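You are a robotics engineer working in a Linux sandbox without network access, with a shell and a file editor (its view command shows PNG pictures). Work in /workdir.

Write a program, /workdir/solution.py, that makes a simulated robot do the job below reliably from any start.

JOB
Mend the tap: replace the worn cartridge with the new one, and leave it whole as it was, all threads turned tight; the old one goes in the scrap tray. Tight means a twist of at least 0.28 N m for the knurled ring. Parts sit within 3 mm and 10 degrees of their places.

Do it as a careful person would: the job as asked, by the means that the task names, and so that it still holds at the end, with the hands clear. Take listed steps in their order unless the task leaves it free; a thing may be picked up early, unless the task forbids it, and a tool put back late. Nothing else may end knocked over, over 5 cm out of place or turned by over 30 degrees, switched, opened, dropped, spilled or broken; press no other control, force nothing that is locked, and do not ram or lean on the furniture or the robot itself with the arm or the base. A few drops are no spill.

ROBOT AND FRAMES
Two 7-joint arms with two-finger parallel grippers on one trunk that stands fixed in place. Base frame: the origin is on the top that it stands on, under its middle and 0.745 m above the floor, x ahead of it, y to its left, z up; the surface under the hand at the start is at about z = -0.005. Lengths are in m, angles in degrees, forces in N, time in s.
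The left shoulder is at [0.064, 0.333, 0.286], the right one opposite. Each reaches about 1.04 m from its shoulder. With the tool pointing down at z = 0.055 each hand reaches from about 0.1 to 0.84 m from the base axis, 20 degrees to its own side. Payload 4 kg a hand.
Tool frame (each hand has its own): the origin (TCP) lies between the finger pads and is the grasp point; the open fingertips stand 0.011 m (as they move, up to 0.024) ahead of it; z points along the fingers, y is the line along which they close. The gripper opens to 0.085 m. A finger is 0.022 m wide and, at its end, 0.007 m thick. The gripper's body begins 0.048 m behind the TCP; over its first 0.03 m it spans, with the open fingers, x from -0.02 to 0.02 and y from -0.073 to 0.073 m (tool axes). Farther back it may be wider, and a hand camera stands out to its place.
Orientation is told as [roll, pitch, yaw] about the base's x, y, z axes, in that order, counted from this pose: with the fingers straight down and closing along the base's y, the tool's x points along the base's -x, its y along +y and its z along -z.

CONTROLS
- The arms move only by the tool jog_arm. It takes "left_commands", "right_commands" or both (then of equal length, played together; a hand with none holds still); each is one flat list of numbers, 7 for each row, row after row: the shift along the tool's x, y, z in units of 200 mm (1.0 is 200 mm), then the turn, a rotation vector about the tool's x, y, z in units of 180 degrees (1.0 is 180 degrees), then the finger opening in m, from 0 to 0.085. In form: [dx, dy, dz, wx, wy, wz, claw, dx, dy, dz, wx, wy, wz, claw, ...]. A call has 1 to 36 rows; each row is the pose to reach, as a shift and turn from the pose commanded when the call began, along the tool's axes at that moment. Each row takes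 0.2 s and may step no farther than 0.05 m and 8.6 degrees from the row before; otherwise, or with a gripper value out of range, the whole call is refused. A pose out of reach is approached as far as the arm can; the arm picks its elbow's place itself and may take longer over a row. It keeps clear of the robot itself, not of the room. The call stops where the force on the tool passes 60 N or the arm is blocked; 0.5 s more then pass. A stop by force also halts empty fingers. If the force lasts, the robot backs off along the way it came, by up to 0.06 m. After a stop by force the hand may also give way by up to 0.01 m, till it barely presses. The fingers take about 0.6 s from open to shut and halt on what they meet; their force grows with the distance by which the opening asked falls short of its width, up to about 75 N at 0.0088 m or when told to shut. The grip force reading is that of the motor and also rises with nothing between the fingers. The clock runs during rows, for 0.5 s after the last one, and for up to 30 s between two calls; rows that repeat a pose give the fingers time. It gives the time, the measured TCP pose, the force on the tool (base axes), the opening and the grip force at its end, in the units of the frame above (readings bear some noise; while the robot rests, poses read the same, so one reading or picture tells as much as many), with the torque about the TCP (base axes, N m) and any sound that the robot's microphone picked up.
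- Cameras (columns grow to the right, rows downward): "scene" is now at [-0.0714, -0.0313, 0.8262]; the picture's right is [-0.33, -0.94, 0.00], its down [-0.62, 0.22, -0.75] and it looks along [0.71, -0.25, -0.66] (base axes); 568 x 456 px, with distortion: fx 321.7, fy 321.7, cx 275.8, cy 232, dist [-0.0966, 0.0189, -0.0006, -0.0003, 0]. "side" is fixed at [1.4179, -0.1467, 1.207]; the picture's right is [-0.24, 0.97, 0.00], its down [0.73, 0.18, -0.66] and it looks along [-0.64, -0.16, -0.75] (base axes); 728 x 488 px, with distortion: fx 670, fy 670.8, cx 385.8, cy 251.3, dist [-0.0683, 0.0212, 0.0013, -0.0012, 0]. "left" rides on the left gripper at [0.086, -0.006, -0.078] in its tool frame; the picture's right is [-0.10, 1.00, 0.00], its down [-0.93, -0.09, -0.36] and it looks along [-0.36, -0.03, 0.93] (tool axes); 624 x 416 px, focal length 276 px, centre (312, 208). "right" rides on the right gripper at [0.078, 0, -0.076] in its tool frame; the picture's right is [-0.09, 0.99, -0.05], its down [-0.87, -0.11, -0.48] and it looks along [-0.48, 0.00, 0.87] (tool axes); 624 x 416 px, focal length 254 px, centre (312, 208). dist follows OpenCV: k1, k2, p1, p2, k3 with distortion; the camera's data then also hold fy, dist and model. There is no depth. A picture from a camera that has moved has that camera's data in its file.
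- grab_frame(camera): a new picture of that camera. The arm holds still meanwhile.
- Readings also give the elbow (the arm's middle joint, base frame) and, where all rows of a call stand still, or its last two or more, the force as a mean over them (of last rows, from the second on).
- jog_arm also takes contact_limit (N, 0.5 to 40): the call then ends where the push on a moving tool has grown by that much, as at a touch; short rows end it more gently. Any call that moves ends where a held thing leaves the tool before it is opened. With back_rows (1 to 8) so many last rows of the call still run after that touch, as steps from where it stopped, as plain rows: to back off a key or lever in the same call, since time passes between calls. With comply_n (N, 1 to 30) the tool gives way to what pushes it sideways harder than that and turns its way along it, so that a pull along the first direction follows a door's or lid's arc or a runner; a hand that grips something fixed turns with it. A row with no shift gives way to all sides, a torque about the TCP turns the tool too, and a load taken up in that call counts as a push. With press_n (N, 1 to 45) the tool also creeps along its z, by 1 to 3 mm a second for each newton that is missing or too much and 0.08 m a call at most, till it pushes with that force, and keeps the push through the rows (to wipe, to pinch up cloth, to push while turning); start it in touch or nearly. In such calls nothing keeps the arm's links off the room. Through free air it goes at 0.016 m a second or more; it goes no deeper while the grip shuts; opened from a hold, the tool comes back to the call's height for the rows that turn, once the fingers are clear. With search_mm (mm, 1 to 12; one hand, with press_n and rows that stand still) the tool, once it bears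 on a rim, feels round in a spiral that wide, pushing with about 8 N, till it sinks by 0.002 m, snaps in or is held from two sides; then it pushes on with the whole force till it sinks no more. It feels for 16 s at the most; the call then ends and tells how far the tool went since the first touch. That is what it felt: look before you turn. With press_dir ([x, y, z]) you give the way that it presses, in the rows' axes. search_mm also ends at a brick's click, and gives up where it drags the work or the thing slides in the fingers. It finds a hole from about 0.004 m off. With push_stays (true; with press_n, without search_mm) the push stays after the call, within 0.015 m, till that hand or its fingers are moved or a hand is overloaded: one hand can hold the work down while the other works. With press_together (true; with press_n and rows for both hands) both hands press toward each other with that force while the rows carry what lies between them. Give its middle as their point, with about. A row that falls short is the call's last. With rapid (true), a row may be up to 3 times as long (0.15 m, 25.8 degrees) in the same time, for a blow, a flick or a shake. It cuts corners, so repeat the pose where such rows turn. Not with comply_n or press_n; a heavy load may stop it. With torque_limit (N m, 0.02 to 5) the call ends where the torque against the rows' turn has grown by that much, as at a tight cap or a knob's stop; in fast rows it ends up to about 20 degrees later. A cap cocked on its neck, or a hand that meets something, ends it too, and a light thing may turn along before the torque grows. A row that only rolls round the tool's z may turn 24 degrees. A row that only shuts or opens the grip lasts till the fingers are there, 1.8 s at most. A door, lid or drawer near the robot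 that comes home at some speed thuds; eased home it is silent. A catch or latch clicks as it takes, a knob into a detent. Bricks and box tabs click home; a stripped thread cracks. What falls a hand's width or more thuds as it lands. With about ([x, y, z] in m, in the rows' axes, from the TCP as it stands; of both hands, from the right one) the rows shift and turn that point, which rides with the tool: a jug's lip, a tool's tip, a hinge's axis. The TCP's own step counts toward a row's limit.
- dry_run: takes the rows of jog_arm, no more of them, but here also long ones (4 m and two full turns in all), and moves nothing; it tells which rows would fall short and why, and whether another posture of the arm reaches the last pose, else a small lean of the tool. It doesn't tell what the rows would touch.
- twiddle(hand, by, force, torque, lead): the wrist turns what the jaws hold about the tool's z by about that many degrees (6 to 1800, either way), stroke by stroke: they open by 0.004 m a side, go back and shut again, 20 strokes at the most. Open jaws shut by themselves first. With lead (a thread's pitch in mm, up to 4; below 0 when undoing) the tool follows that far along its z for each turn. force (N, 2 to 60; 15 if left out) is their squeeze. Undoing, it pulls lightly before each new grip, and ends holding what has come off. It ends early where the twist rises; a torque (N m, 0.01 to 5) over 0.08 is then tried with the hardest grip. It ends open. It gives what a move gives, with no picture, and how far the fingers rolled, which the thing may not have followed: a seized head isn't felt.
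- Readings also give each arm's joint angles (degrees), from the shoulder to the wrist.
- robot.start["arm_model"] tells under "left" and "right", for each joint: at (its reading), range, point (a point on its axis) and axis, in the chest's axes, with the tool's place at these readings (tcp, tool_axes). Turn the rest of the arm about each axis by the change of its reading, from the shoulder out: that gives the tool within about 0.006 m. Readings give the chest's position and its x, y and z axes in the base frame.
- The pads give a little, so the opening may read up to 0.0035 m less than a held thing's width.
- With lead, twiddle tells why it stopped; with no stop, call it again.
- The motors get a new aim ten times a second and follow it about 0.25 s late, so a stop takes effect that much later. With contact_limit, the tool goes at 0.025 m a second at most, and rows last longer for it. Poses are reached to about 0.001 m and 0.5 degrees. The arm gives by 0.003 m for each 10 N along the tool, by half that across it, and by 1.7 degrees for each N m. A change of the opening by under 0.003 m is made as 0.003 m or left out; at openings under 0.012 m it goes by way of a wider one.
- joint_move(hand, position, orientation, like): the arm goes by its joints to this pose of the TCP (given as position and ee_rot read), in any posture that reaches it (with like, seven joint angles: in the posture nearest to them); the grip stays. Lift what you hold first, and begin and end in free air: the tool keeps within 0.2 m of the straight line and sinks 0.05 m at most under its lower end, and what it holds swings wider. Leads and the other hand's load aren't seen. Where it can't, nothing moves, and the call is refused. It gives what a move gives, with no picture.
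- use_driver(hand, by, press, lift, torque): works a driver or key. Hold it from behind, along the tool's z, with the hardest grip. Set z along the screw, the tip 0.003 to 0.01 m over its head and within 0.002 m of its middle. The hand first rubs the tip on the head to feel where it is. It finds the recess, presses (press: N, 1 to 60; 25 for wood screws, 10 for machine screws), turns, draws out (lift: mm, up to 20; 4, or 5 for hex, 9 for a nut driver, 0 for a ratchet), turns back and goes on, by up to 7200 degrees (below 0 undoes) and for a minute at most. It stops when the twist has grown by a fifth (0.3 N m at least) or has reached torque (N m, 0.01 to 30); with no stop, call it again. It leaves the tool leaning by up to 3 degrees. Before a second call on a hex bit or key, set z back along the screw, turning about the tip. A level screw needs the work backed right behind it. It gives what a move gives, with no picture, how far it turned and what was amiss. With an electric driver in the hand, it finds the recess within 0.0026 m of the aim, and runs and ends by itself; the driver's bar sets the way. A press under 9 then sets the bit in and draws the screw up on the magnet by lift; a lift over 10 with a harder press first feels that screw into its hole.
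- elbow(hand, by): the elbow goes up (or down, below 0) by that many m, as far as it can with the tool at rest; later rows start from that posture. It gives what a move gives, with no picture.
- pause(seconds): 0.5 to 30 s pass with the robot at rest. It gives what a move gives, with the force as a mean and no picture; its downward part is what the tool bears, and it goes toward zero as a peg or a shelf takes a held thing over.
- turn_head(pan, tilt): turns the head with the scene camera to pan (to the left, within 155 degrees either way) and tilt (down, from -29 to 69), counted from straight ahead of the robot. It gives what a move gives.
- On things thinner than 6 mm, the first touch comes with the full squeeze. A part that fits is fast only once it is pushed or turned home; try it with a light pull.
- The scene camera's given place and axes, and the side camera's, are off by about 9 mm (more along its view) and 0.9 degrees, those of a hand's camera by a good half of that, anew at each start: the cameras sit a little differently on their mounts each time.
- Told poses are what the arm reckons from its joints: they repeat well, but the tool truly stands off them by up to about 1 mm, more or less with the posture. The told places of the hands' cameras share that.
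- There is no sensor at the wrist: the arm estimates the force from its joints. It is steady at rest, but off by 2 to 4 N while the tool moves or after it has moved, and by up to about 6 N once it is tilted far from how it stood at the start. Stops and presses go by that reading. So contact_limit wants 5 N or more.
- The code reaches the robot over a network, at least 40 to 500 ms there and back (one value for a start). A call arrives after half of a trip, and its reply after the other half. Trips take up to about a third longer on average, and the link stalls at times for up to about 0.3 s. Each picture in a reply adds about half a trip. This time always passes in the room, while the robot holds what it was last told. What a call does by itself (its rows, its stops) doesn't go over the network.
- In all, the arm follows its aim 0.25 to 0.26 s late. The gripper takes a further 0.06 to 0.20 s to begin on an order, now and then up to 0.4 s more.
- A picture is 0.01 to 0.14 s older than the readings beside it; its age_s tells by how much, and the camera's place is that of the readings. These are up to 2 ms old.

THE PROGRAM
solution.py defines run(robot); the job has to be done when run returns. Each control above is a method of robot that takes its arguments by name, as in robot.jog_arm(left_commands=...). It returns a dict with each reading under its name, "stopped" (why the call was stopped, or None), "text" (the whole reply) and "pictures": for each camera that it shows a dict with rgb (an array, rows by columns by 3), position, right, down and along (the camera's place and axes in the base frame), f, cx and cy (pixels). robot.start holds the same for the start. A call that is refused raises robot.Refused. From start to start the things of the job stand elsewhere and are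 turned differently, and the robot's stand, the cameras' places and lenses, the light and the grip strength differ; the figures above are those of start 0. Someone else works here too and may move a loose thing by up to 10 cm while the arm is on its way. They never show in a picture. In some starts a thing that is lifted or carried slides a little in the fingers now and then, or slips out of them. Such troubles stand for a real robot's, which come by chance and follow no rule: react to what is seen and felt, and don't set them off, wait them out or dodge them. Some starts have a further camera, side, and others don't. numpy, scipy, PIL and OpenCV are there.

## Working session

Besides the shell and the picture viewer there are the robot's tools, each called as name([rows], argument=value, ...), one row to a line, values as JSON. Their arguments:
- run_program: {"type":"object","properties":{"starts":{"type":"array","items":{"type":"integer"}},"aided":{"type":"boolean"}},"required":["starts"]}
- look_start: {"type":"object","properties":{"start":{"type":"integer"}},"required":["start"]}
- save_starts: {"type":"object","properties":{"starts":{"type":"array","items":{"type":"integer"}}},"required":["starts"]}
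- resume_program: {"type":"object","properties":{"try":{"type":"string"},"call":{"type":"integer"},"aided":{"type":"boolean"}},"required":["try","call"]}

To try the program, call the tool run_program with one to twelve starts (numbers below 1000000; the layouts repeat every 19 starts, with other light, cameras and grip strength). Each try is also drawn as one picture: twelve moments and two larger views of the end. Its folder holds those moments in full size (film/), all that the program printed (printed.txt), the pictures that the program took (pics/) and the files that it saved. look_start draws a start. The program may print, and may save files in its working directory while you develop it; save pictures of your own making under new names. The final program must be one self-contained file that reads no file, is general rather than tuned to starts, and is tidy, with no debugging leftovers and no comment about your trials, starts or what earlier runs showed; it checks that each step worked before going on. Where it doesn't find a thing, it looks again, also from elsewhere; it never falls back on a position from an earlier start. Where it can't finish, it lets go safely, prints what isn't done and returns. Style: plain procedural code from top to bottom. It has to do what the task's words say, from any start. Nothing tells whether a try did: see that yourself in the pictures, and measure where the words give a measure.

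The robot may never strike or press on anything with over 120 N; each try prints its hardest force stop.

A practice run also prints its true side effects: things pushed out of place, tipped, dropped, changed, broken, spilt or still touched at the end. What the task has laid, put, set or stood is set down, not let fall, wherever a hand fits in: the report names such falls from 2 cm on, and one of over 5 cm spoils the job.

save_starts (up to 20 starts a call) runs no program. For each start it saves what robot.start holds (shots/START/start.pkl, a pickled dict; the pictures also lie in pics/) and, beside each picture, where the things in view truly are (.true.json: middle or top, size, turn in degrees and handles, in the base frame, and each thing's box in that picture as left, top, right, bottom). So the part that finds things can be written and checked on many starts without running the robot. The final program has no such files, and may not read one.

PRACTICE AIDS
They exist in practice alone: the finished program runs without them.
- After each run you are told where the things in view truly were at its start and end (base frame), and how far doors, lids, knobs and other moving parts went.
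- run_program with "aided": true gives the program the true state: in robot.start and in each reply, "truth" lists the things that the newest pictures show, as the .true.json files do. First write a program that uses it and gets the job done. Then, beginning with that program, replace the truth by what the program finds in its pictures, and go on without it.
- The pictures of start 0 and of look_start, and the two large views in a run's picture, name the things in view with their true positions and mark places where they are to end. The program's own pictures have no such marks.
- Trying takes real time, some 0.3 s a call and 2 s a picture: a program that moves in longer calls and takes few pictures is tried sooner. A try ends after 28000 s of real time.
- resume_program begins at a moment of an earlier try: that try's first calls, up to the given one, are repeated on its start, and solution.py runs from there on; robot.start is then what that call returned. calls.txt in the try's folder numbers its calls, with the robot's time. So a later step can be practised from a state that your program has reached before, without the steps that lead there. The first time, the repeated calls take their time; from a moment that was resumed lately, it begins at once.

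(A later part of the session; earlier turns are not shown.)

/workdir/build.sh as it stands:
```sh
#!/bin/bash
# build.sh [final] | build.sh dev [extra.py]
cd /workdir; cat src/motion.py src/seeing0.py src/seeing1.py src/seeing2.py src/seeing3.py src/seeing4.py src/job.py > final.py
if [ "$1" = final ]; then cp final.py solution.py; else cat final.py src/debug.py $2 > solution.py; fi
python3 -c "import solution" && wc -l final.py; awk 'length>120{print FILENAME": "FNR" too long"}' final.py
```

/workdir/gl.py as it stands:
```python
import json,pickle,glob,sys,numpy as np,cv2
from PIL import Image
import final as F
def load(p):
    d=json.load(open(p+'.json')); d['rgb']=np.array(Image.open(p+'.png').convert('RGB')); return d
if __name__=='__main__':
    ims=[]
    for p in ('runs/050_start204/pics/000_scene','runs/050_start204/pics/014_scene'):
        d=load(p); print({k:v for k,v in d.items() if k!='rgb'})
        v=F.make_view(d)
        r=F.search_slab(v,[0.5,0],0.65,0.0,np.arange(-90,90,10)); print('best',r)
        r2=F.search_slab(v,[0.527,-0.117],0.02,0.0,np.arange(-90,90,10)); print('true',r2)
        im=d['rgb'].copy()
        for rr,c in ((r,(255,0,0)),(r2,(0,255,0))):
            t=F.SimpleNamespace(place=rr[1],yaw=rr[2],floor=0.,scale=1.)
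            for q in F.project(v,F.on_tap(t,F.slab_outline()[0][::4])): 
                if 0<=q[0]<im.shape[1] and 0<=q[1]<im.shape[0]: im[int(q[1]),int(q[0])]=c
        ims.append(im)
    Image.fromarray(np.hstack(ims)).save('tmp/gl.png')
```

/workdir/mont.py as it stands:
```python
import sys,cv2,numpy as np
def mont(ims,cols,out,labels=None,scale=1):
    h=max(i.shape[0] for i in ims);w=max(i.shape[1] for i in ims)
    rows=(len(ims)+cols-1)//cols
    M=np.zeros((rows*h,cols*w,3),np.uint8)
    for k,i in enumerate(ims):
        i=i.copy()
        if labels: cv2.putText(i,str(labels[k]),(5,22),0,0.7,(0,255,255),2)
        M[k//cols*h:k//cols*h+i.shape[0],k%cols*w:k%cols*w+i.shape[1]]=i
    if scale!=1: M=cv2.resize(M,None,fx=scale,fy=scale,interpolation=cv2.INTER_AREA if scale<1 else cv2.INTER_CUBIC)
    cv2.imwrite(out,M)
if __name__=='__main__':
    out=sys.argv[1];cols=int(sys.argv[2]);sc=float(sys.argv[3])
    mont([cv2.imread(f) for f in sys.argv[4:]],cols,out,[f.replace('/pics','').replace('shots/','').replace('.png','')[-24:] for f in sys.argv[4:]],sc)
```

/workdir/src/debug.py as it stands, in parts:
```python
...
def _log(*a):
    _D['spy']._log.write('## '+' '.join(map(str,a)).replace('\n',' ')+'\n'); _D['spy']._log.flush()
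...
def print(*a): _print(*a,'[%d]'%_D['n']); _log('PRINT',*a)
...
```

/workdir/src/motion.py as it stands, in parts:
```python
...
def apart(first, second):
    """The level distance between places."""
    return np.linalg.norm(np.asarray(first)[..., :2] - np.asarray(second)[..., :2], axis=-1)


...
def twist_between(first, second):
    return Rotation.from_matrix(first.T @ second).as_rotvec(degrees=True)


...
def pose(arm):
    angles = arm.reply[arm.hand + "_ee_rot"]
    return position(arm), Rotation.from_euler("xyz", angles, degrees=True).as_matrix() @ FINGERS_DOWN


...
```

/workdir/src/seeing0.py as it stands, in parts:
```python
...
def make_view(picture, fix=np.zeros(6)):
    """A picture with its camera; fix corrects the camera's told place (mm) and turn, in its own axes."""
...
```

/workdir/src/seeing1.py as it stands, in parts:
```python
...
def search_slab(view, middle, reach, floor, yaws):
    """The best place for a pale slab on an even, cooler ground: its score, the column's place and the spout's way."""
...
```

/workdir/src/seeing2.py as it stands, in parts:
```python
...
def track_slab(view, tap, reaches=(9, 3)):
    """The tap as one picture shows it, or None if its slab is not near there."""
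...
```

run_program(starts=[249,265,266,267,268,269,270,271,272,273,274], aided=false)

```text
start 249: the program ran to its end; ended at 942 s after 485 calls; force stops 0; side effects: none; picture: runs/063_start249/film.png
truly, at the start (base frame, m): new cartridge middle [0.576, 0.22, 0.039], turned 103.0 degrees; chrome dome middle [0.423, -0.022, 0.123], turned 100.0 degrees; tap lever middle [0.453, -0.017, 0.148], turned 100.0 degrees; scrap tray top [0.356, 0.231, 0.009], turned 79.0 degrees; tap leaflet middle [0.154, 0.057, 0.121], turned 91.0 degrees; scrap tray middle [0.356, 0.231, 0.016], turned 79.0 degrees; mixer tap middle [0.456, -0.016, 0.059], turned 100.0 degrees; tap repair board middle [0.455, -0.016, 0.002], turned 90.0 degrees
truly, at the end (base frame, m): new cartridge middle [0.426, -0.023, 0.113], turned 100.0 degrees; chrome dome middle [0.425, -0.023, 0.123], turned 101.0 degrees; tap lever middle [0.455, -0.017, 0.148], turned 101.0 degrees; worn cartridge middle [0.356, 0.229, 0.043], turned -8.0 degrees; scrap tray top [0.357, 0.231, 0.009], turned 79.0 degrees; scrap tray middle [0.357, 0.231, 0.016], turned 79.0 degrees; tap leaflet middle [0.154, 0.057, 0.121], turned 91.0 degrees; mixer tap middle [0.457, -0.017, 0.059], turned 101.0 degrees; tap repair board middle [0.456, -0.017, 0.002], turned 90.0 degrees
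The tap is mended, and the worn cartridge is in the tray.

start 265: the program ran to its end; ended at 910 s after 519 calls; force stops 0; side effects: none; picture: runs/063_start265/film.png
truly, at the start (base frame, m): new cartridge middle [0.375, 0.466, 0.038], turned -108.0 degrees; chrome dome middle [0.412, 0.294, 0.121], turned 148.0 degrees; tap lever middle [0.428, 0.319, 0.147], turned 148.0 degrees; scrap tray top [0.246, 0.51, 0.008], turned 30.0 degrees; tap leaflet middle [0.312, 0.065, 0.139], turned 139.0 degrees; mixer tap middle [0.429, 0.321, 0.058], turned 148.0 degrees; scrap tray middle [0.246, 0.51, 0.016], turned 30.0 degrees; tap repair board middle [0.454, 0.332, 0.001], turned 137.0 degrees
truly, at the end (base frame, m): new cartridge middle [0.413, 0.301, 0.112], turned 126.0 degrees; chrome dome middle [0.412, 0.301, 0.121], turned 124.0 degrees; tap lever middle [0.437, 0.318, 0.147], turned 125.0 degrees; worn cartridge middle [0.243, 0.505, 0.042], turned 62.0 degrees; scrap tray top [0.247, 0.511, 0.008], turned 30.0 degrees; scrap tray middle [0.247, 0.511, 0.016], turned 30.0 degrees; mixer tap middle [0.439, 0.319, 0.058], turned 125.0 degrees; tap repair board middle [0.455, 0.332, 0.001], turned 137.0 degrees
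Trying to measure the tap: the pictures of the tap don't agree.
The tap is mended, and the worn cartridge is in the tray.

start 266: the program ran to its end; ended at 837 s after 479 calls; force stops 0; side effects: none; picture: runs/063_start266/film.png
truly, at the start (base frame, m): new cartridge middle [0.828, -0.392, 0.038], turned -100.0 degrees; chrome dome middle [0.607, -0.399, 0.127], turned 46.0 degrees; tap lever middle [0.63, -0.421, 0.154], turned 46.0 degrees; scrap tray top [0.767, -0.267, 0.006], turned 38.0 degrees; tap leaflet middle [0.436, -0.155, 0.131], turned 56.0 degrees
truly, at the end (base frame, m): new cartridge middle [0.61, -0.401, 0.117], turned 46.0 degrees; chrome dome middle [0.609, -0.4, 0.127], turned 46.0 degrees; tap lever middle [0.633, -0.423, 0.154], turned 46.0 degrees; worn cartridge middle [0.769, -0.266, 0.042], turned -176.0 degrees; scrap tray top [0.768, -0.268, 0.006], turned 38.0 degrees; scrap tray middle [0.768, -0.268, 0.013], turned 38.0 degrees; mixer tap middle [0.635, -0.424, 0.06], turned 46.0 degrees; tap repair board middle [0.636, -0.44, -0.001], turned 51.0 degrees; tap leaflet middle [0.434, -0.151, 0.131], turned 57.0 degrees
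The tap is mended, and the worn cartridge is in the tray.

start 267: the program ran to its end; ended at 910 s after 486 calls; force stops 0; side effects: none; picture: runs/063_start267/film.png
truly, at the start (base frame, m): new cartridge middle [0.773, -0.265, 0.033], turned -171.0 degrees; chrome dome middle [0.601, -0.33, 0.12], turned 44.0 degrees; tap lever middle [0.623, -0.353, 0.146], turned 44.0 degrees; scrap tray top [0.715, -0.166, 0.002], turned -43.0 degrees; tap leaflet middle [0.366, -0.099, 0.13], turned 39.0 degrees; mixer tap middle [0.625, -0.354, 0.054], turned 44.0 degrees
truly, at the end (base frame, m): new cartridge middle [0.604, -0.331, 0.11], turned 44.0 degrees; chrome dome middle [0.603, -0.33, 0.12], turned 44.0 degrees; tap lever middle [0.625, -0.353, 0.146], turned 43.0 degrees; worn cartridge middle [0.716, -0.164, 0.037], turned -166.0 degrees; scrap tray top [0.716, -0.166, 0.002], turned -43.0 degrees; scrap tray middle [0.716, -0.166, 0.009], turned -43.0 degrees; mixer tap middle [0.627, -0.355, 0.054], turned 44.0 degrees; tap repair board middle [0.621, -0.369, -0.005], turned 56.0 degrees; tap leaflet middle [0.366, -0.099, 0.13], turned 39.0 degrees
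The tap is mended, and the worn cartridge is in the tray.

start 268: the program ran to its end; ended at 974 s after 635 calls; force stops 0; side effects: none; picture: runs/063_start268/film.png
truly, at the start (base frame, m): new cartridge middle [0.576, 0.22, 0.039], turned 103.0 degrees; chrome dome middle [0.423, -0.022, 0.123], turned 100.0 degrees; tap lever middle [0.453, -0.016, 0.148], turned 100.0 degrees; scrap tray top [0.356, 0.231, 0.009], turned 79.0 degrees; mixer tap middle [0.456, -0.016, 0.059], turned 100.0 degrees; tap repair board middle [0.455, -0.016, 0.002], turned 90.0 degrees; tap leaflet middle [0.154, 0.057, 0.121], turned 91.0 degrees; scrap tray middle [0.356, 0.231, 0.016], turned 79.0 degrees
truly, at the end (base frame, m): new cartridge middle [0.422, -0.025, 0.113], turned 100.0 degrees; chrome dome middle [0.421, -0.025, 0.123], turned 100.0 degrees; tap lever middle [0.451, -0.019, 0.148], turned 100.0 degrees; worn cartridge middle [0.357, 0.23, 0.043], turned -8.0 degrees; scrap tray top [0.357, 0.231, 0.009], turned 79.0 degrees; scrap tray middle [0.357, 0.231, 0.016], turned 79.0 degrees; tap leaflet middle [0.154, 0.057, 0.121], turned 91.0 degrees; mixer tap middle [0.453, -0.019, 0.059], turned 101.0 degrees; tap repair board middle [0.457, -0.017, 0.002], turned 91.0 degrees
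Trying to put the lever on: the lever slipped.
The tap is mended, and the worn cartridge is in the tray.

start 269: the program ran to its end; ended at 767 s after 409 calls; force stops 0; side effects: none; picture: runs/063_start269/film.png
truly, at the start (base frame, m): new cartridge middle [0.658, -0.179, 0.038], turned 135.0 degrees; chrome dome middle [0.405, -0.3, 0.125], turned 41.0 degrees; tap lever middle [0.425, -0.324, 0.151], turned 41.0 degrees; scrap tray top [0.556, -0.153, 0.007], turned 35.0 degrees; mixer tap middle [0.427, -0.326, 0.059], turned 41.0 degrees; tap repair board middle [0.415, -0.35, 0.0], turned 37.0 degrees; tap leaflet middle [0.303, -0.08, 0.128], turned 34.0 degrees
truly, at the end (base frame, m): new cartridge middle [0.407, -0.301, 0.115], turned 41.0 degrees; chrome dome middle [0.406, -0.3, 0.125], turned 41.0 degrees; tap lever middle [0.426, -0.324, 0.151], turned 40.0 degrees; worn cartridge middle [0.556, -0.151, 0.042], turned -169.0 degrees; scrap tray top [0.556, -0.153, 0.007], turned 35.0 degrees; scrap tray middle [0.556, -0.153, 0.014], turned 35.0 degrees; tap leaflet middle [0.303, -0.08, 0.128], turned 34.0 degrees; mixer tap middle [0.428, -0.326, 0.059], turned 41.0 degrees; tap repair board middle [0.416, -0.35, 0.0], turned 37.0 degrees
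The tap is mended, and the worn cartridge is in the tray.

start 270: the program ran to its end; ended at 812 s after 467 calls; force stops 0; side effects: none; picture: runs/063_start270/film.png
truly, at the start (base frame, m): new cartridge middle [0.748, -0.273, 0.037], turned 46.0 degrees; chrome dome middle [0.561, -0.305, 0.122], turned 45.0 degrees; tap lever middle [0.583, -0.327, 0.148], turned 45.0 degrees; scrap tray top [0.748, -0.139, 0.007], turned 62.0 degrees; tap leaflet middle [0.348, -0.044, 0.138], turned 61.0 degrees; mixer tap middle [0.584, -0.329, 0.057], turned 45.0 degrees; tap repair board middle [0.565, -0.347, -0.001], turned 48.0 degrees
truly, at the end (base frame, m): new cartridge middle [0.565, -0.308, 0.112], turned 43.0 degrees; chrome dome middle [0.564, -0.307, 0.122], turned 45.0 degrees; tap lever middle [0.585, -0.329, 0.148], turned 44.0 degrees; worn cartridge middle [0.752, -0.138, 0.041], turned -165.0 degrees; scrap tray top [0.75, -0.14, 0.007], turned 62.0 degrees; scrap tray middle [0.75, -0.14, 0.014], turned 62.0 degrees; mixer tap middle [0.587, -0.33, 0.057], turned 44.0 degrees; tap repair board middle [0.567, -0.348, -0.001], turned 48.0 degrees; tap leaflet middle [0.348, -0.044, 0.138], turned 61.0 degrees
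The tap is mended, and the worn cartridge is in the tray.

start 271: the program ran to its end; ended at 992 s after 653 calls; force stops 0; side effects: none; picture: runs/063_start271/film.png
truly, at the start (base frame, m): new cartridge middle [0.603, 0.009, 0.032], turned 114.0 degrees; chrome dome middle [0.506, -0.113, 0.121], turned 78.0 degrees; tap lever middle [0.537, -0.12, 0.147], turned 78.0 degrees; scrap tray top [0.515, 0.108, 0.0], turned -75.0 degrees; tap leaflet middle [0.232, 0.046, 0.127], turned 68.0 degrees; mixer tap middle [0.54, -0.121, 0.054], turned 78.0 degrees; scrap tray middle [0.515, 0.108, 0.007], turned -75.0 degrees; tap repair board middle [0.547, -0.139, -0.007], turned 76.0 degrees
truly, at the end (base frame, m): new cartridge middle [0.509, -0.114, 0.11], turned 77.0 degrees; chrome dome middle [0.507, -0.113, 0.121], turned 78.0 degrees; tap lever middle [0.539, -0.12, 0.147], turned 79.0 degrees; worn cartridge middle [0.514, 0.11, 0.036], turned -138.0 degrees; scrap tray top [0.516, 0.109, 0.0], turned -75.0 degrees; scrap tray middle [0.516, 0.109, 0.007], turned -75.0 degrees; tap leaflet middle [0.232, 0.046, 0.127], turned 68.0 degrees; mixer tap middle [0.541, -0.121, 0.054], turned 78.0 degrees; tap repair board middle [0.548, -0.138, -0.007], turned 76.0 degrees
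Trying to take the lever off: the lever slipped.
The tap is mended, and the worn cartridge is in the tray.

start 272: the program ran to its end; ended at 1334 s after 712 calls; force stops 0; side effects: none; picture: runs/063_start272/film.png
truly, at the start (base frame, m): new cartridge middle [0.664, -0.264, 0.041], turned 91.0 degrees; chrome dome middle [0.414, -0.356, 0.132], turned 45.0 degrees; tap lever middle [0.438, -0.379, 0.16], turned 45.0 degrees; scrap tray top [0.589, -0.134, 0.008], turned 139.0 degrees; tap leaflet middle [0.258, -0.067, 0.125], turned 62.0 degrees; scrap tray middle [0.589, -0.134, 0.015], turned 139.0 degrees; mixer tap middle [0.439, -0.381, 0.063], turned 45.0 degrees
truly, at the end (base frame, m): new cartridge middle [0.417, -0.357, 0.122], turned 37.0 degrees; chrome dome middle [0.416, -0.356, 0.132], turned 37.0 degrees; tap lever middle [0.436, -0.382, 0.16], turned 37.0 degrees; worn cartridge middle [0.591, -0.133, 0.045], turned -158.0 degrees; scrap tray top [0.59, -0.136, 0.008], turned 139.0 degrees; scrap tray middle [0.59, -0.136, 0.015], turned 139.0 degrees; mixer tap middle [0.438, -0.384, 0.063], turned 37.0 degrees; tap repair board middle [0.454, -0.368, 0.0], turned 44.0 degrees; tap leaflet middle [0.258, -0.067, 0.125], turned 62.0 degrees
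Trying to take the lever off: the lever slipped.
Trying to take the lever off: the fingers missed the lever.
Trying to get clear: the lever does not stand where it was put.
The tap is mended, and the worn cartridge is in the tray.

start 273: the program ran to its end; ended at 829 s after 449 calls; force stops 0; side effects: none; picture: runs/063_start273/film.png
truly, at the start (base frame, m): new cartridge middle [0.417, 0.47, 0.041], turned 71.0 degrees; chrome dome middle [0.405, 0.245, 0.125], turned 123.0 degrees; tap lever middle [0.43, 0.262, 0.15], turned 123.0 degrees; scrap tray top [0.223, 0.402, 0.01], turned -120.0 degrees; tap leaflet middle [0.264, 0.022, 0.128], turned 130.0 degrees; mixer tap middle [0.432, 0.263, 0.061], turned 123.0 degrees; scrap tray middle [0.223, 0.402, 0.017], turned -120.0 degrees; tap repair board middle [0.463, 0.262, 0.003], turned 132.0 degrees
truly, at the end (base frame, m): new cartridge middle [0.402, 0.249, 0.115], turned 123.0 degrees; chrome dome middle [0.401, 0.249, 0.125], turned 123.0 degrees; tap lever middle [0.426, 0.266, 0.15], turned 124.0 degrees; worn cartridge middle [0.211, 0.396, 0.044], turned 27.0 degrees; scrap tray top [0.224, 0.402, 0.01], turned -120.0 degrees; scrap tray middle [0.224, 0.402, 0.017], turned -120.0 degrees; mixer tap middle [0.428, 0.267, 0.061], turned 124.0 degrees; tap repair board middle [0.465, 0.263, 0.003], turned 132.0 degrees
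The tap is mended, and the worn cartridge is in the tray.

start 274: the program ran to its end; ended at 778 s after 461 calls; force stops 0; side effects: none; picture: runs/063_start274/film.png
truly, at the start (base frame, m): new cartridge middle [0.68, 0.117, 0.042], turned 131.0 degrees; chrome dome middle [0.446, -0.078, 0.13], turned 80.0 degrees; tap lever middle [0.478, -0.083, 0.156], turned 80.0 degrees; scrap tray top [0.538, 0.115, 0.01], turned -120.0 degrees; tap leaflet middle [0.193, 0.039, 0.131], turned 83.0 degrees; mixer tap middle [0.48, -0.083, 0.063], turned 80.0 degrees; tap repair board middle [0.508, -0.079, 0.003], turned 79.0 degrees
truly, at the end (base frame, m): new cartridge middle [0.448, -0.078, 0.12], turned 80.0 degrees; chrome dome middle [0.447, -0.078, 0.13], turned 81.0 degrees; tap lever middle [0.478, -0.083, 0.156], turned 81.0 degrees; worn cartridge middle [0.535, 0.116, 0.046], turned -136.0 degrees; scrap tray top [0.538, 0.115, 0.01], turned -120.0 degrees; scrap tray middle [0.538, 0.115, 0.017], turned -120.0 degrees; mixer tap middle [0.481, -0.084, 0.063], turned 80.0 degrees; tap repair board middle [0.509, -0.079, 0.003], turned 79.0 degrees; tap leaflet middle [0.193, 0.039, 0.131], turned 83.0 degrees
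The tap is mended, and the worn cartridge is in the tray.
```

```bash
cd /workdir && cat > tmp/yaw.py <<'E'
import sys,glob; sys.path.insert(0,'/workdir')
import numpy as np, final as F
from gl import load
for d,pl,y0,n in (('063_start265',[0.43,0.32],58,9),('063_start272',[0.44,-0.38],-45,45)):
    out=[]
    for p in [p for p in sorted(glob.glob('runs/%s/pics/*.png'%d)) if '/000' not in p and 'scene' not in p][:n]:
        s,q,y=F.search_slab(F.make_view(load(p[:-4])),pl,0.04,0.0,y0+np.arange(-30,11,1.))
        if s>0.4: out.append('%s:%+.0f'%(p.split('/')[-1][:3],y-y0))
    print(d,' '.join(out))
E
python3 tmp/yaw.py; python3 mont.py tmp/m265.png 3 0.7 $(ls runs/063_start265/pics/*.png | grep -v /000 | head -6); head -32 runs/063_start265/calls.txt | awk '{printf "%s:%s ",$1,$4}'
```

```text
063_start265 030:-1
063_start272 011:+0 013:+0 022:-1 026:-5 029:+6 040:+8 052:+2 108:-2 122:+10 127:+0 129:+1 131:+4 141:+0 197:+0 201:+1 214:+10 218:+1 220:+0 222:-4 224:+1 235:-2 238:-5 242:+2 251:+2 254:-5 256:+1 260:-1 262:-5
1:jog_arm 2:joint_move 3:joint_move 4:joint_move 5:joint_move 6:jog_arm 7:joint_move 8:jog_arm 9:grab_frame 10:jog_arm 11:grab_frame 12:jog_arm 13:grab_frame 14:jog_arm 15:grab_frame 16:jog_arm 17:grab_frame 18:jog_arm 19:jog_arm 20:grab_frame 21:jog_arm 22:jog_arm 23:grab_frame 24:jog_arm 25:grab_frame 26:jog_arm 27:grab_frame 28:jog_arm 29:grab_frame 30:jog_arm 31:jog_arm 32:grab_frame 
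```

View /workdir/tmp/m265.png

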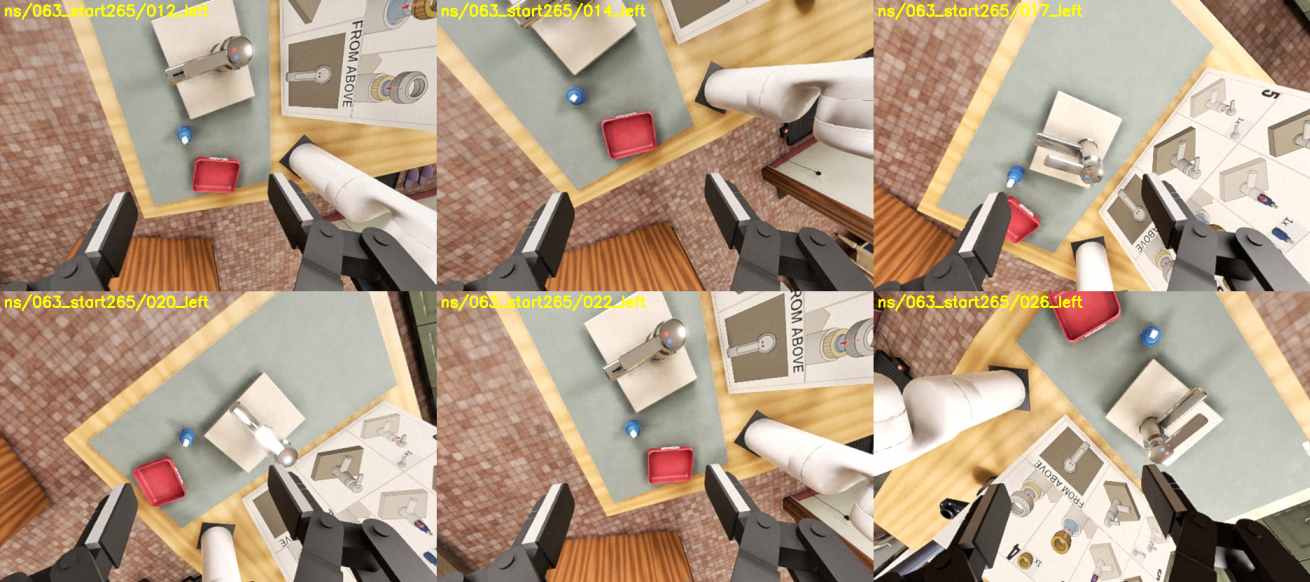

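View /workdir/runs/063_start272/film.png

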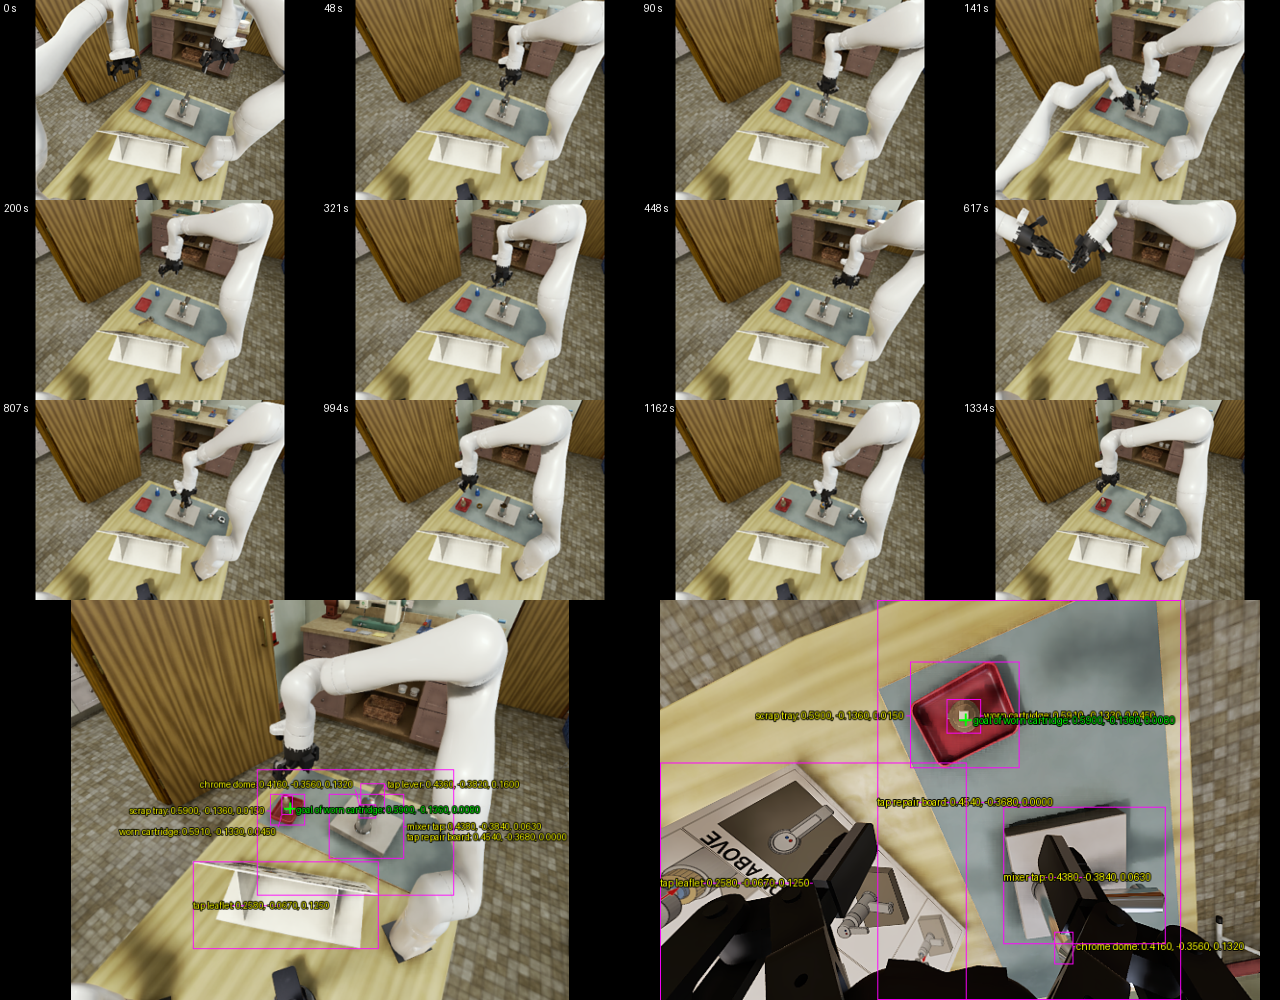

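```bash
cd /workdir && sed -n '/^def track_slab/,/^def [a-z_]*(.*):$/p' src/seeing2.py | head -30; sed -n '/^def jog/,$p' src/motion.py | sed -n '/^def stand/,/^def let_go/p' | head -170; ls runs/063_start265/pics/*.png | sed 's|.*/||;s|_left.png||' | tr '\n' ' '; awk '$4=="grab_frame"{printf "%s@%d ",$1,$2}' runs/063_start265/calls.txt
```

```text
def track_slab(view, tap, reaches=(9, 3)):
    """The tap as one picture shows it, or None if its slab is not near there."""
    for reach in reaches:
        edges = slab_edges(view, tap, reach)
        if len(edges[0]) < 25:
            return None
        found = least_squares(lambda x: np.r_[edge_errors(view, changed(tap, np.r_[x, 0, 0]), edges), x / 30],
                              np.zeros(3), loss="soft_l1", f_scale=0.5)
        tap = changed(tap, np.r_[found.x, 0, 0])
    agree, sides = abs(found.fun[:-3]) < 1.5, abs(edges[0][:, 1]) == SLAB_SIDE
    return tap if min((agree & sides).sum(), (agree & ~sides).sum()) >= 8 and agree.mean() > 0.6 else None
def stand(arm, rows=1, **options):
    return jog(arm, [arm.aim] * rows, **options)


def grip(arm, opening):
    arm.opening, arm.held = min(opening, WIDE), None
    stand(arm)
    return width(arm)


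def slide(arm, vector, step, **options):
    count = int(np.clip(np.ceil(np.linalg.norm(vector) / step - 1e-6), 1, 36))
    return jog(arm, [(arm.aim[0] + vector * (i + 1) / count, arm.aim[1]) for i in range(count)], **options)


def shift(arm, rise, step, **options):
    """Go straight up or down."""
    return slide(arm, -rise * DOWN, step, **options)


def let_go(arm, distance=0.04):
000 000_right.png 000_scene.png 000_side.png 012 014 017 020 022 026 030 033 035 038 042 044 048 052 054 057 061 063 075 086 106 109 130 134 153 231 234 237 282 293 295 298 312 327 336 339 352 469 471 474 476 478 488 491 506 521 530 533 542 557 566 568 570 9@30 11@33 13@37 15@40 17@44 20@52 23@58 25@63 27@68 29@72 32@80 34@84 37@89 40@95 42@99 44@103 47@111 49@115 58@137 67@155 84@184 87@190 105@223 108@230 125@259 196@380 199@387 201@391 243@473 253@489 255@491 258@496 271@519 285@544 294@555 297@561 309@584 421@759 423@764 426@771 428@776 430@777 439@789 442@794 457@823 471@842 480@854 483@860 492@875 506@893 515@905 517@908 519@910 
```

```bash
cd /workdir && cat > tmp/yaw2.py <<'E'
import sys,glob,itertools; sys.path.insert(0,'/workdir')
import numpy as np, final as F
from gl import load
from types import SimpleNamespace as NS
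for d,poses,fl,sc in (('063_start265',[([0.412,0.294],58),([0.412,0.301],35)],0.004,0.955),('063_start272',[([0.414,-0.356],-45),([0.416,-0.356],-53)],0.003,1.04)):
    out=[]; times=[int(float(l.split()[1])) for l in open('runs/%s/calls.txt'%d) if 'grab_frame' in l]
    pics=[p for p in sorted(glob.glob('runs/%s/pics/*.png'%d)) if '/000' not in p]
    for p,t in zip(pics,times):
        v=F.make_view(load(p[:-4]))
        if F.apart(v.place,poses[0][0])>0.13: continue
        ys=[]
        for a in np.linspace(-.3,1.3,9):
            try: r=F.track_slab(v,NS(place=np.array(poses[0][0])*(1-a)+a*np.array(poses[1][0]),yaw=poses[0][1]*(1-a)+a*poses[1][1],floor=fl,scale=sc),(12,5))
            except Exception: r=None
            if r: ys.append(r.yaw-poses[0][1])
        if ys: out.append('%ds:%+.0f'%(t,np.median(ys)))
    print(d,' '.join(out))
E
python3 tmp/yaw2.py; sed -n '/^def let_go/,$p' src/motion.py; sed -n '309,421p' runs/063_start265/calls.txt | awk 'NR>1{printf "%.1f ",$2-t}{t=$2}'
```

```text
063_start265 30s:+1 44s:+0 72s:+1 80s:+0 84s:-0 89s:+1 103s:+1 111s:+0 115s:-3 155s:+1 190s:+1 230s:+1 259s:+0 391s:-0 519s:-0 544s:-0 584s:-0 776s:-23 777s:-23 823s:-23 842s:-23 875s:-23 893s:-23
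063_start272 29s:+1 31s:+1 43s:+1 51s:+1 54s:+1 89s:+1 168s:+1 192s:+1 198s:+1 339s:+1 362s:+1 368s:+1 397s:+1 663s:+1 758s:+1 783s:+1 900s:+1 1026s:+0 1047s:+0 1088s:+0 1201s:-7 1247s:-7 1267s:-7 1302s:-7 1320s:-7 1329s:-8
def let_go(arm, distance=0.04):
    """Open the fingers and draw them back off the part."""
    grip(arm, width(arm) + PLAY)
    slide(arm, -distance * arm.aim[1][:, 2], 0.015)


def roll(arm, degrees, step=12, lead=0.0, **options):
    """Turn about the tool's own axis, clockwise from above, sinking by lead for each full turn."""
    place, frame = arm.aim
    angles = np.linspace(0, degrees, int(np.ceil(abs(degrees) / step)) + 1)[1:]
    return jog(arm, [(place - [0, 0, lead * a / 360], frame @ turn([0, 0, a])) for a in angles], **options)


def raise_elbow(arm):
    """Bring the elbow back up when it has wandered to one side."""
    wrist = arm.aim[0] - WRIST_TO_TCP * arm.aim[1][:, 2]
    aside = (arm.reply[arm.hand + "_elbow"] - shoulder(arm))[:2] @ heading(outward(arm, wrist) + 90)
    if abs(aside) > 0.22 - 0.2 * apart(wrist, shoulder(arm)):
        ask(arm, "elbow", hand=arm.hand, by=0.3)
        arm.aim = pose(arm)


def move(arm, place, yaw=None, lean=None, step=0.03, rest=0, **options):
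    """Go straight through free air, turning the way that keeps the wrist off its stops."""
    start = arm.aim[0]
    start_yaw, start_lean = yaw_and_lean(arm.aim[1])
    lean = lean_to_reach(arm, place) if lean is None else lean
    by_joint = wrist_yaw(arm, start, -arm.side * arm.reply[arm.hand + "_joint angles"][6])
    start_yaw = by_joint + wrap(start_yaw - by_joint)
    kept = np.clip(start_yaw - wrist_yaw(arm, place), -160, 160)
    yaw = wrist_yaw(arm, place, kept if yaw is None else wrist_angle(arm, place, yaw))
    angle = abs(yaw - start_yaw) + np.linalg.norm(lean - start_lean)
    count = int(max(1, np.ceil(np.linalg.norm(place - start) / step), np.ceil(angle / 7.5)))
    poses = [(start + (place - start) * s,
              tool_axes(start_yaw + (yaw - start_yaw) * s, start_lean + (lean - start_lean) * s))
             for s in np.minimum(np.arange(1, count + rest + 1) / count, 1)]
    for first in range(0, len(poses), 18):
        leg = poses[first:first + 18]
        if jog(arm, leg, **options):
            raise Trouble("the arm was " + arm.reply["stopped"])
        off, askew = miss(arm, leg[-1])
        arm.aim = between(arm.aim, pose(arm), 1.0 if off > 2 or askew > 1.2 else 0.1)
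        if off > 15 or askew > 5:
            raise Trouble("the arm fell short of a pose")


def move_exactly(arm, place, yaw, lean=UPRIGHT):
    for _ in range(3):
        move(arm, place, yaw, lean, step=0.02, rest=3)
        off, askew = miss(arm, (place, tool_axes(yaw, lean)))
        if off < 0.5 and askew < 0.4:
            return
        arm.aim = between(arm.aim, pose(arm), 0.7)


def high_place(arm, way):
    return at(shoulder(arm)[:2] + 0.45 * heading(way), CLEAR_OF_ROOM)


def swing(arm, way):
    """Swing the hand, high above the bench and with the elbow up, till it stands this way from the shoulder."""
    shift(arm, max(CLEAR_OF_ROOM - position(arm)[2], 0), 0.03)
    begin = outward(arm, position(arm))
    for angle in np.linspace(begin, way, int(abs(way - begin) / 45) + 2)[1:].tolist():
        try:
            ask(arm, "joint_move", hand=arm.hand, position=high_place(arm, angle).tolist(),
                orientation=[0, 0, wrap(angle + 180)], like=[-arm.side * angle, 20, 0, 55, 0, 105, 0])
            arm.aim = pose(arm)
        except Trouble:
            move(arm, high_place(arm, angle), angle + 180, UPRIGHT)
        check_hold(arm)
        if arm.reply["stopped"]:
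            raise Trouble("the arm was " + arm.reply["stopped"])


def creep(arm, way, goal):
    """Go gently this way, at most till level with a goal, and tell whether something was met."""
    for _ in range(5):
        free, left = push(arm, way), way @ (goal - arm.aim[0])
        if left < 0.001 or not slide(arm, left * way, 0.0025, contact_limit=6):
            return push(arm, way) - free > 3 and way @ (goal - position(arm)) > 0.001
        met = position(arm)
        slide(arm, 0.0025 * way, 0.0025)
        if way @ (position(arm) - met) < 0.0012:
            return True
    return True


def touch_down(arm, lowest):
    return creep(arm, DOWN, at(arm.aim[0], lowest))


def press(arm, newtons):
    """Lean on what the tool touches, through the arm's own give."""
    for _ in range(10):
        missing = newtons - push(arm)
        if missing < 2.5 or shift(arm, -min(missing / 2600, 0.009), 0.002):
            break


def ease(arm):
    """Take the push or pull off, leaving the tool where it is."""
    shift(arm, position(arm)[2] - arm.aim[0][2], 0.005)


def pull(arm, height, newtons):
    """Rise slowly to a height, pulling no harder than this, and tell whether that was enough."""
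    for _ in range(3):
        if not shift(arm, height - arm.aim[0][2], 0.00125, contact_limit=newtons):
            return True
        ease(arm)
    return False


def lift_lightly(arm, height):
    """Lift the held part to a height if a light pull frees it. If it sticks, or bears the tap's weight, go back."""
    start, free = arm.aim[0][2], min(push(arm), 0)
    for goal in (min(start + 0.008, height), height):
        if not pull(arm, goal, 11) or push(arm) < free - 6:
            shift(arm, start - arm.aim[0][2], 0.002)
            return False
    return True
1.5 2.0 2.2 0.9 0.8 1.1 1.5 1.0 0.8 9.3 1.1 0.9 0.8 0.9 1.0 1.4 1.1 0.8 1.1 1.4 0.9 0.8 1.1 1.4 1.0 0.9 12.6 1.1 0.9 0.9 4.5 0.8 1.5 3.6 1.0 1.8 1.1 4.8 0.9 1.5 3.6 1.1 1.4 1.1 3.6 0.9 1.5 3.6 1.1 1.7 1.0 0.9 3.6 0.9 1.9 3.6 1.1 1.7 1.0 6.1 0.8 1.5 3.7 1.1 1.7 1.0 3.2 1.0 1.0 3.1 1.0 1.3 1.2 1.1 0.8 1.0 1.1 0.8 0.8 1.1 0.8 0.9 1.0 0.9 0.8 1.1 0.8 0.9 1.0 0.8 0.9 1.0 0.9 0.8 1.1 0.8 0.8 1.2 0.9 0.9 1.0 0.8 0.8 1.1 0.8 0.9 1.0 1.9 1.2 1.3 1.6 0.1 
```

```bash
cd /workdir && cat > tmp/tw.py <<'E'
import glob,re,sys,ast
for f in sorted(sum((glob.glob('runs/%s/log.txt'%a) for a in sys.argv[1:]),[])):
    L=open(f).read().split('\n'); idx=[i for i,l in enumerate(L) if 'tighten' in l and l[0]!='#']
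    if not idx: continue
    yaw=lambda ls:[float(m[1]) for l in ls if l.startswith('## track_slab') and (m:=re.search(r'yaw=(?:np.float64\()?(-?[\d.]+)',l))]
    a,b=yaw(L[:idx[0]]),yaw(L[idx[-1]:])
    T=lambda l:float(re.search(r' T \[\S+ \S+ (\S+)\]',l)[1]); Fz=lambda l:float(re.search(r' F \[\S+ \S+ (\S+)\]',l)[1])
    free=T(L[idx[0]-1]); st=[L[i] for i in idx if L[i].split()[1].startswith('tighten')]
    print(f.split('/')[1][:12],'turn %+.0f'%(b[0]-a[-1] if a and b else 99),'F %.0f'%Fz(st[-1]),' '.join('%.2f'%((T(x)+T(y))/2-free) for x,y in zip(st[::2],st[1::2])))
E
python3 tmp/tw.py '04[4-9]*' '05*' | tail -42
```

```text
044_start147 turn -0 F 17 0.33 0.53
044_start149 turn -0 F 15 0.23 0.48 0.38 0.42 0.19 0.18 -0.16 0.09 0.26 0.29 -0.01 0.11 0.58
044_start151 turn -0 F 24 0.05 0.02 0.04 0.13 0.17 0.11 0.15 0.26 0.29 0.28 0.21 0.14 0.35 0.15 0.24 0.10 0.15 0.17 0.12 0.19 0.57 0.76 1.13
047_start170 turn +5 F 22 0.66
047_start181 turn -0 F 15 -0.02 0.57
047_start182 turn +0 F 18 -0.30 -0.22 -0.12 -0.13 -0.19 -0.24 -0.15 -0.16 -0.12 -0.21 -0.15 0.04 -0.25 -0.14 -0.18 -0.21 0.06 -0.03 0.02 -0.02 0.36 0.55
047_start183 turn -0 F 18 0.49 0.46 0.33 0.15 0.07 -0.21 -0.04 0.48 0.21 0.57
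047_start184 turn -0 F 25 0.31 0.45 0.67
047_start185 turn -0 F 21 0.11 -0.11 -0.15 -0.07 -0.08 0.03 0.05 -0.13 0.02 0.09 -0.03 0.01 0.04 -0.07 -0.06 -0.05 -0.17 -0.14 -0.14 -0.23 -0.08 -0.08 -0.14 0.01 0.19 0.31 0.53
047_start186 turn -0 F 17 0.21 0.35 0.33 0.04 0.51
047_start187 turn +0 F 15 0.04 0.61
047_start188 turn +0 F 19 0.40 0.71
047_start189 turn -0 F 16 -0.02 -0.07 -0.19 -0.17 -0.18 0.10 -0.15 -0.04 0.02 -0.03 -0.12 -0.02 0.01 -0.20 -0.07 -0.12 0.04 0.07 -0.07 0.00 -0.24 -0.18 0.00 -0.09 0.00 -0.07 -0.14 -0.10 0.01 -0.01 0.03 0.39 0.78
047_start190 turn -0 F 20 0.00 0.48 0.55 0.36 0.26 0.03 -0.29 0.33 0.54 0.47 -0.12 0.52 0.59 0.45 0.28 0.16 0.07 0.42 0.45 0.35 -0.28 0.09 0.55 0.27 0.13 0.02 -0.04 0.22 0.63
047_start191 turn -0 F 18 0.48 0.12 -0.29 0.31 0.35 0.79
049_start174 turn -0 F 24 0.48 0.80
049_start193 turn -0 F 17 0.10 0.69
059_start233 turn +0 F 22 0.85
```

```bash
cd /workdir && cat > tmp/lag.py <<'E'

_stand=stand
def stand(arm,*a,**k):
    r=_stand(arm,*a,**k)
    if sys._getframe(1).f_code.co_name=='tighten': _log('lag %.2f'%twist_between(pose(arm)[1],arm.aim[1])[2])
    return r
E
./build.sh dev tmp/lag.py; cat mkres.py | cut -c1-300; grep -n tighten runs/047_start190/log.txt | tail -9 | cut -c1-150; sed -n '/^def jog/,/^def stand/p' src/motion.py
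```

```text
1967 final.py
import pickle,sys,numpy as np,lzma,base64
run,k,end=sys.argv[1],int(sys.argv[2]),int(sys.argv[3]); st=pickle.load(open(f'runs/{run}/state{k}.pkl','rb'))
if len(sys.argv)>4: exec(sys.argv[4])
for v in st['first_views']: v.rgb=None; v.cues={'edge':np.float32(np.round(v.cues['edge']*8)/8)}
z=base64.b85encode(lzma.compress(pickle.dumps(st))); open('/workdir/tmp/res.py','w').write('\nimport lzma,base64\n_RESUME=(%d,lzma.decompress(base64.b85decode(%r)),%d)\n'%(k,z,end))
509:440 roll<tighten<screw_down t 752.6 [609.9 -398.1 140.1] [0.0 0.1 -133.9] F [-3.3 0.8 16.5] T [-0.42 -0.33 0.12] w 40.9   |q -8 42 -1 77 1 61 53 |
510:441 tighten<screw_down<put_on t 753.5 [609.9 -398.1 140.1] [0.0 0.1 -134.5] F [-3.4 0.6 20.0] T [0.08 0.53 0.01] w 40.9   |q -8 42 -1 77 1 61 52 |
511:442 tighten<screw_down<put_on t 754.5 [609.9 -398.2 140.1] [0.0 0.1 -134.7] F [-3.1 1.1 16.2] T [-0.33 -0.16 -0.39] w 40.9   |q -8 42 -1 78 1 61 5
512:443 roll<tighten<screw_down t 755.6 [609.8 -398.3 140.1] [0.0 0.1 -138.5] F [-2.0 0.5 18.8] T [0.09 0.5 0.12] w 40.3   |q -7 41 -0 78 0 61 49 |new
513:444 tighten<screw_down<put_on t 756.6 [609.8 -398.3 140.1] [0.0 0.1 -138.7] F [-1.4 0.4 18.0] T [0.15 0.53 -0.01] w 40.3   |q -7 41 -0 78 0 61 48 
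514:445 tighten<screw_down<put_on t 757.5 [609.8 -398.3 140.1] [0.0 0.1 -139.0] F [-4.7 0.8 21.0] T [0.13 0.52 0.16] w 39.9   |q -7 42 0 78 0 61 48 |n
515:446 roll<tighten<screw_down t 758.6 [609.7 -398.4 140.1] [0.0 0.1 -142.9] F [-3.3 0.1 18.1] T [-0.01 0.0 0.4] w 40.9   |q -7 41 1 78 -1 61 45 |new
516:447 tighten<screw_down<put_on t 759.6 [609.7 -398.4 140.1] [0.0 0.1 -143.0] F [-3.4 -0.2 18.3] T [0.14 -0.02 0.43] w 40.9   |q -7 41 1 78 -1 61 45
517:448 tighten<screw_down<put_on t 760.5 [609.7 -398.5 140.1] [0.0 0.1 -143.2] F [-3.3 -0.1 19.6] T [0.32 0.3 0.53] w 40.9   |q -7 41 1 78 -1 61 45 |
def jog(arm, poses, **options):
    """Play rows through these poses and tell why they were stopped. arm.aim follows the pose last commanded."""
    place, frame = arm.aim
    numbers = []
    for p, r in poses:
        numbers += [*(frame.T @ (p - place) / 0.2), *(twist_between(frame, r) / 180), arm.opening]
    options[arm.hand + "_commands"] = [float(n) for n in numbers]
    reply = ask(arm, "jog_arm", **options)
    if "out of reach" in reply["text"] or "now the measured one" in reply["text"]:
        arm.aim = pose(arm)
    elif reply["stopped"]:
        line = [between(a, b, s) for a, b in zip([arm.aim] + poses, poses) for s in np.linspace(0, 1, 20)]
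        arm.aim = min(line, key=lambda passed: np.hypot(*miss(arm, passed)))
    else:
        arm.aim = poses[-1]
    check_hold(arm)
    return reply["stopped"]


def stand(arm, rows=1, **options):
```

run_program(starts=[265,272], aided=true)

```text
start 265: the program ran to its end; ended at 983 s after 540 calls; force stops 0; side effects: none; picture: runs/064_start265/film.png
truly, at the start (base frame, m): new cartridge middle [0.375, 0.466, 0.038], turned -108.0 degrees; chrome dome middle [0.412, 0.294, 0.121], turned 148.0 degrees; tap lever middle [0.428, 0.319, 0.147], turned 148.0 degrees; scrap tray top [0.246, 0.51, 0.008], turned 30.0 degrees; tap leaflet middle [0.312, 0.065, 0.139], turned 139.0 degrees; mixer tap middle [0.429, 0.321, 0.058], turned 148.0 degrees; scrap tray middle [0.246, 0.51, 0.016], turned 30.0 degrees; tap repair board middle [0.454, 0.332, 0.001], turned 137.0 degrees
truly, at the end (base frame, m): new cartridge middle [0.41, 0.295, 0.112], turned 151.0 degrees; chrome dome middle [0.41, 0.294, 0.121], turned 151.0 degrees; tap lever middle [0.424, 0.32, 0.147], turned 151.0 degrees; worn cartridge middle [0.244, 0.505, 0.042], turned 64.0 degrees; scrap tray top [0.247, 0.511, 0.008], turned 30.0 degrees; scrap tray middle [0.247, 0.511, 0.016], turned 30.0 degrees; mixer tap middle [0.426, 0.322, 0.058], turned 151.0 degrees; tap repair board middle [0.455, 0.333, 0.001], turned 137.0 degrees
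Trying to measure the tap: the pictures of the tap don't agree. [34]
Trying to measure the tap: the pictures of the tap don't agree. [49]
Trying to measure the tap: the pictures of the tap don't agree. [67]
Trying to measure the tap: the pictures of the tap don't agree. [84]
The tap is mended, and the worn cartridge is in the tray. [540]

start 272: the program ran to its end; ended at 834 s after 491 calls; force stops 0; side effects: none; picture: runs/064_start272/film.png
truly, at the start (base frame, m): new cartridge middle [0.664, -0.264, 0.041], turned 91.0 degrees; chrome dome middle [0.414, -0.356, 0.132], turned 45.0 degrees; tap lever middle [0.438, -0.379, 0.16], turned 45.0 degrees; scrap tray top [0.589, -0.134, 0.008], turned 139.0 degrees; tap leaflet middle [0.258, -0.067, 0.125], turned 62.0 degrees; scrap tray middle [0.589, -0.134, 0.015], turned 139.0 degrees; mixer tap middle [0.439, -0.381, 0.063], turned 45.0 degrees
truly, at the end (base frame, m): new cartridge middle [0.415, -0.359, 0.122], turned 44.0 degrees; chrome dome middle [0.414, -0.358, 0.132], turned 45.0 degrees; tap lever middle [0.437, -0.382, 0.16], turned 44.0 degrees; worn cartridge middle [0.591, -0.134, 0.045], turned -159.0 degrees; scrap tray top [0.59, -0.136, 0.008], turned 139.0 degrees; scrap tray middle [0.59, -0.136, 0.015], turned 139.0 degrees; mixer tap middle [0.439, -0.384, 0.063], turned 44.0 degrees; tap repair board middle [0.455, -0.368, 0.0], turned 44.0 degrees; tap leaflet middle [0.258, -0.067, 0.125], turned 62.0 degrees
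The tap is mended, and the worn cartridge is in the tray. [491]
```

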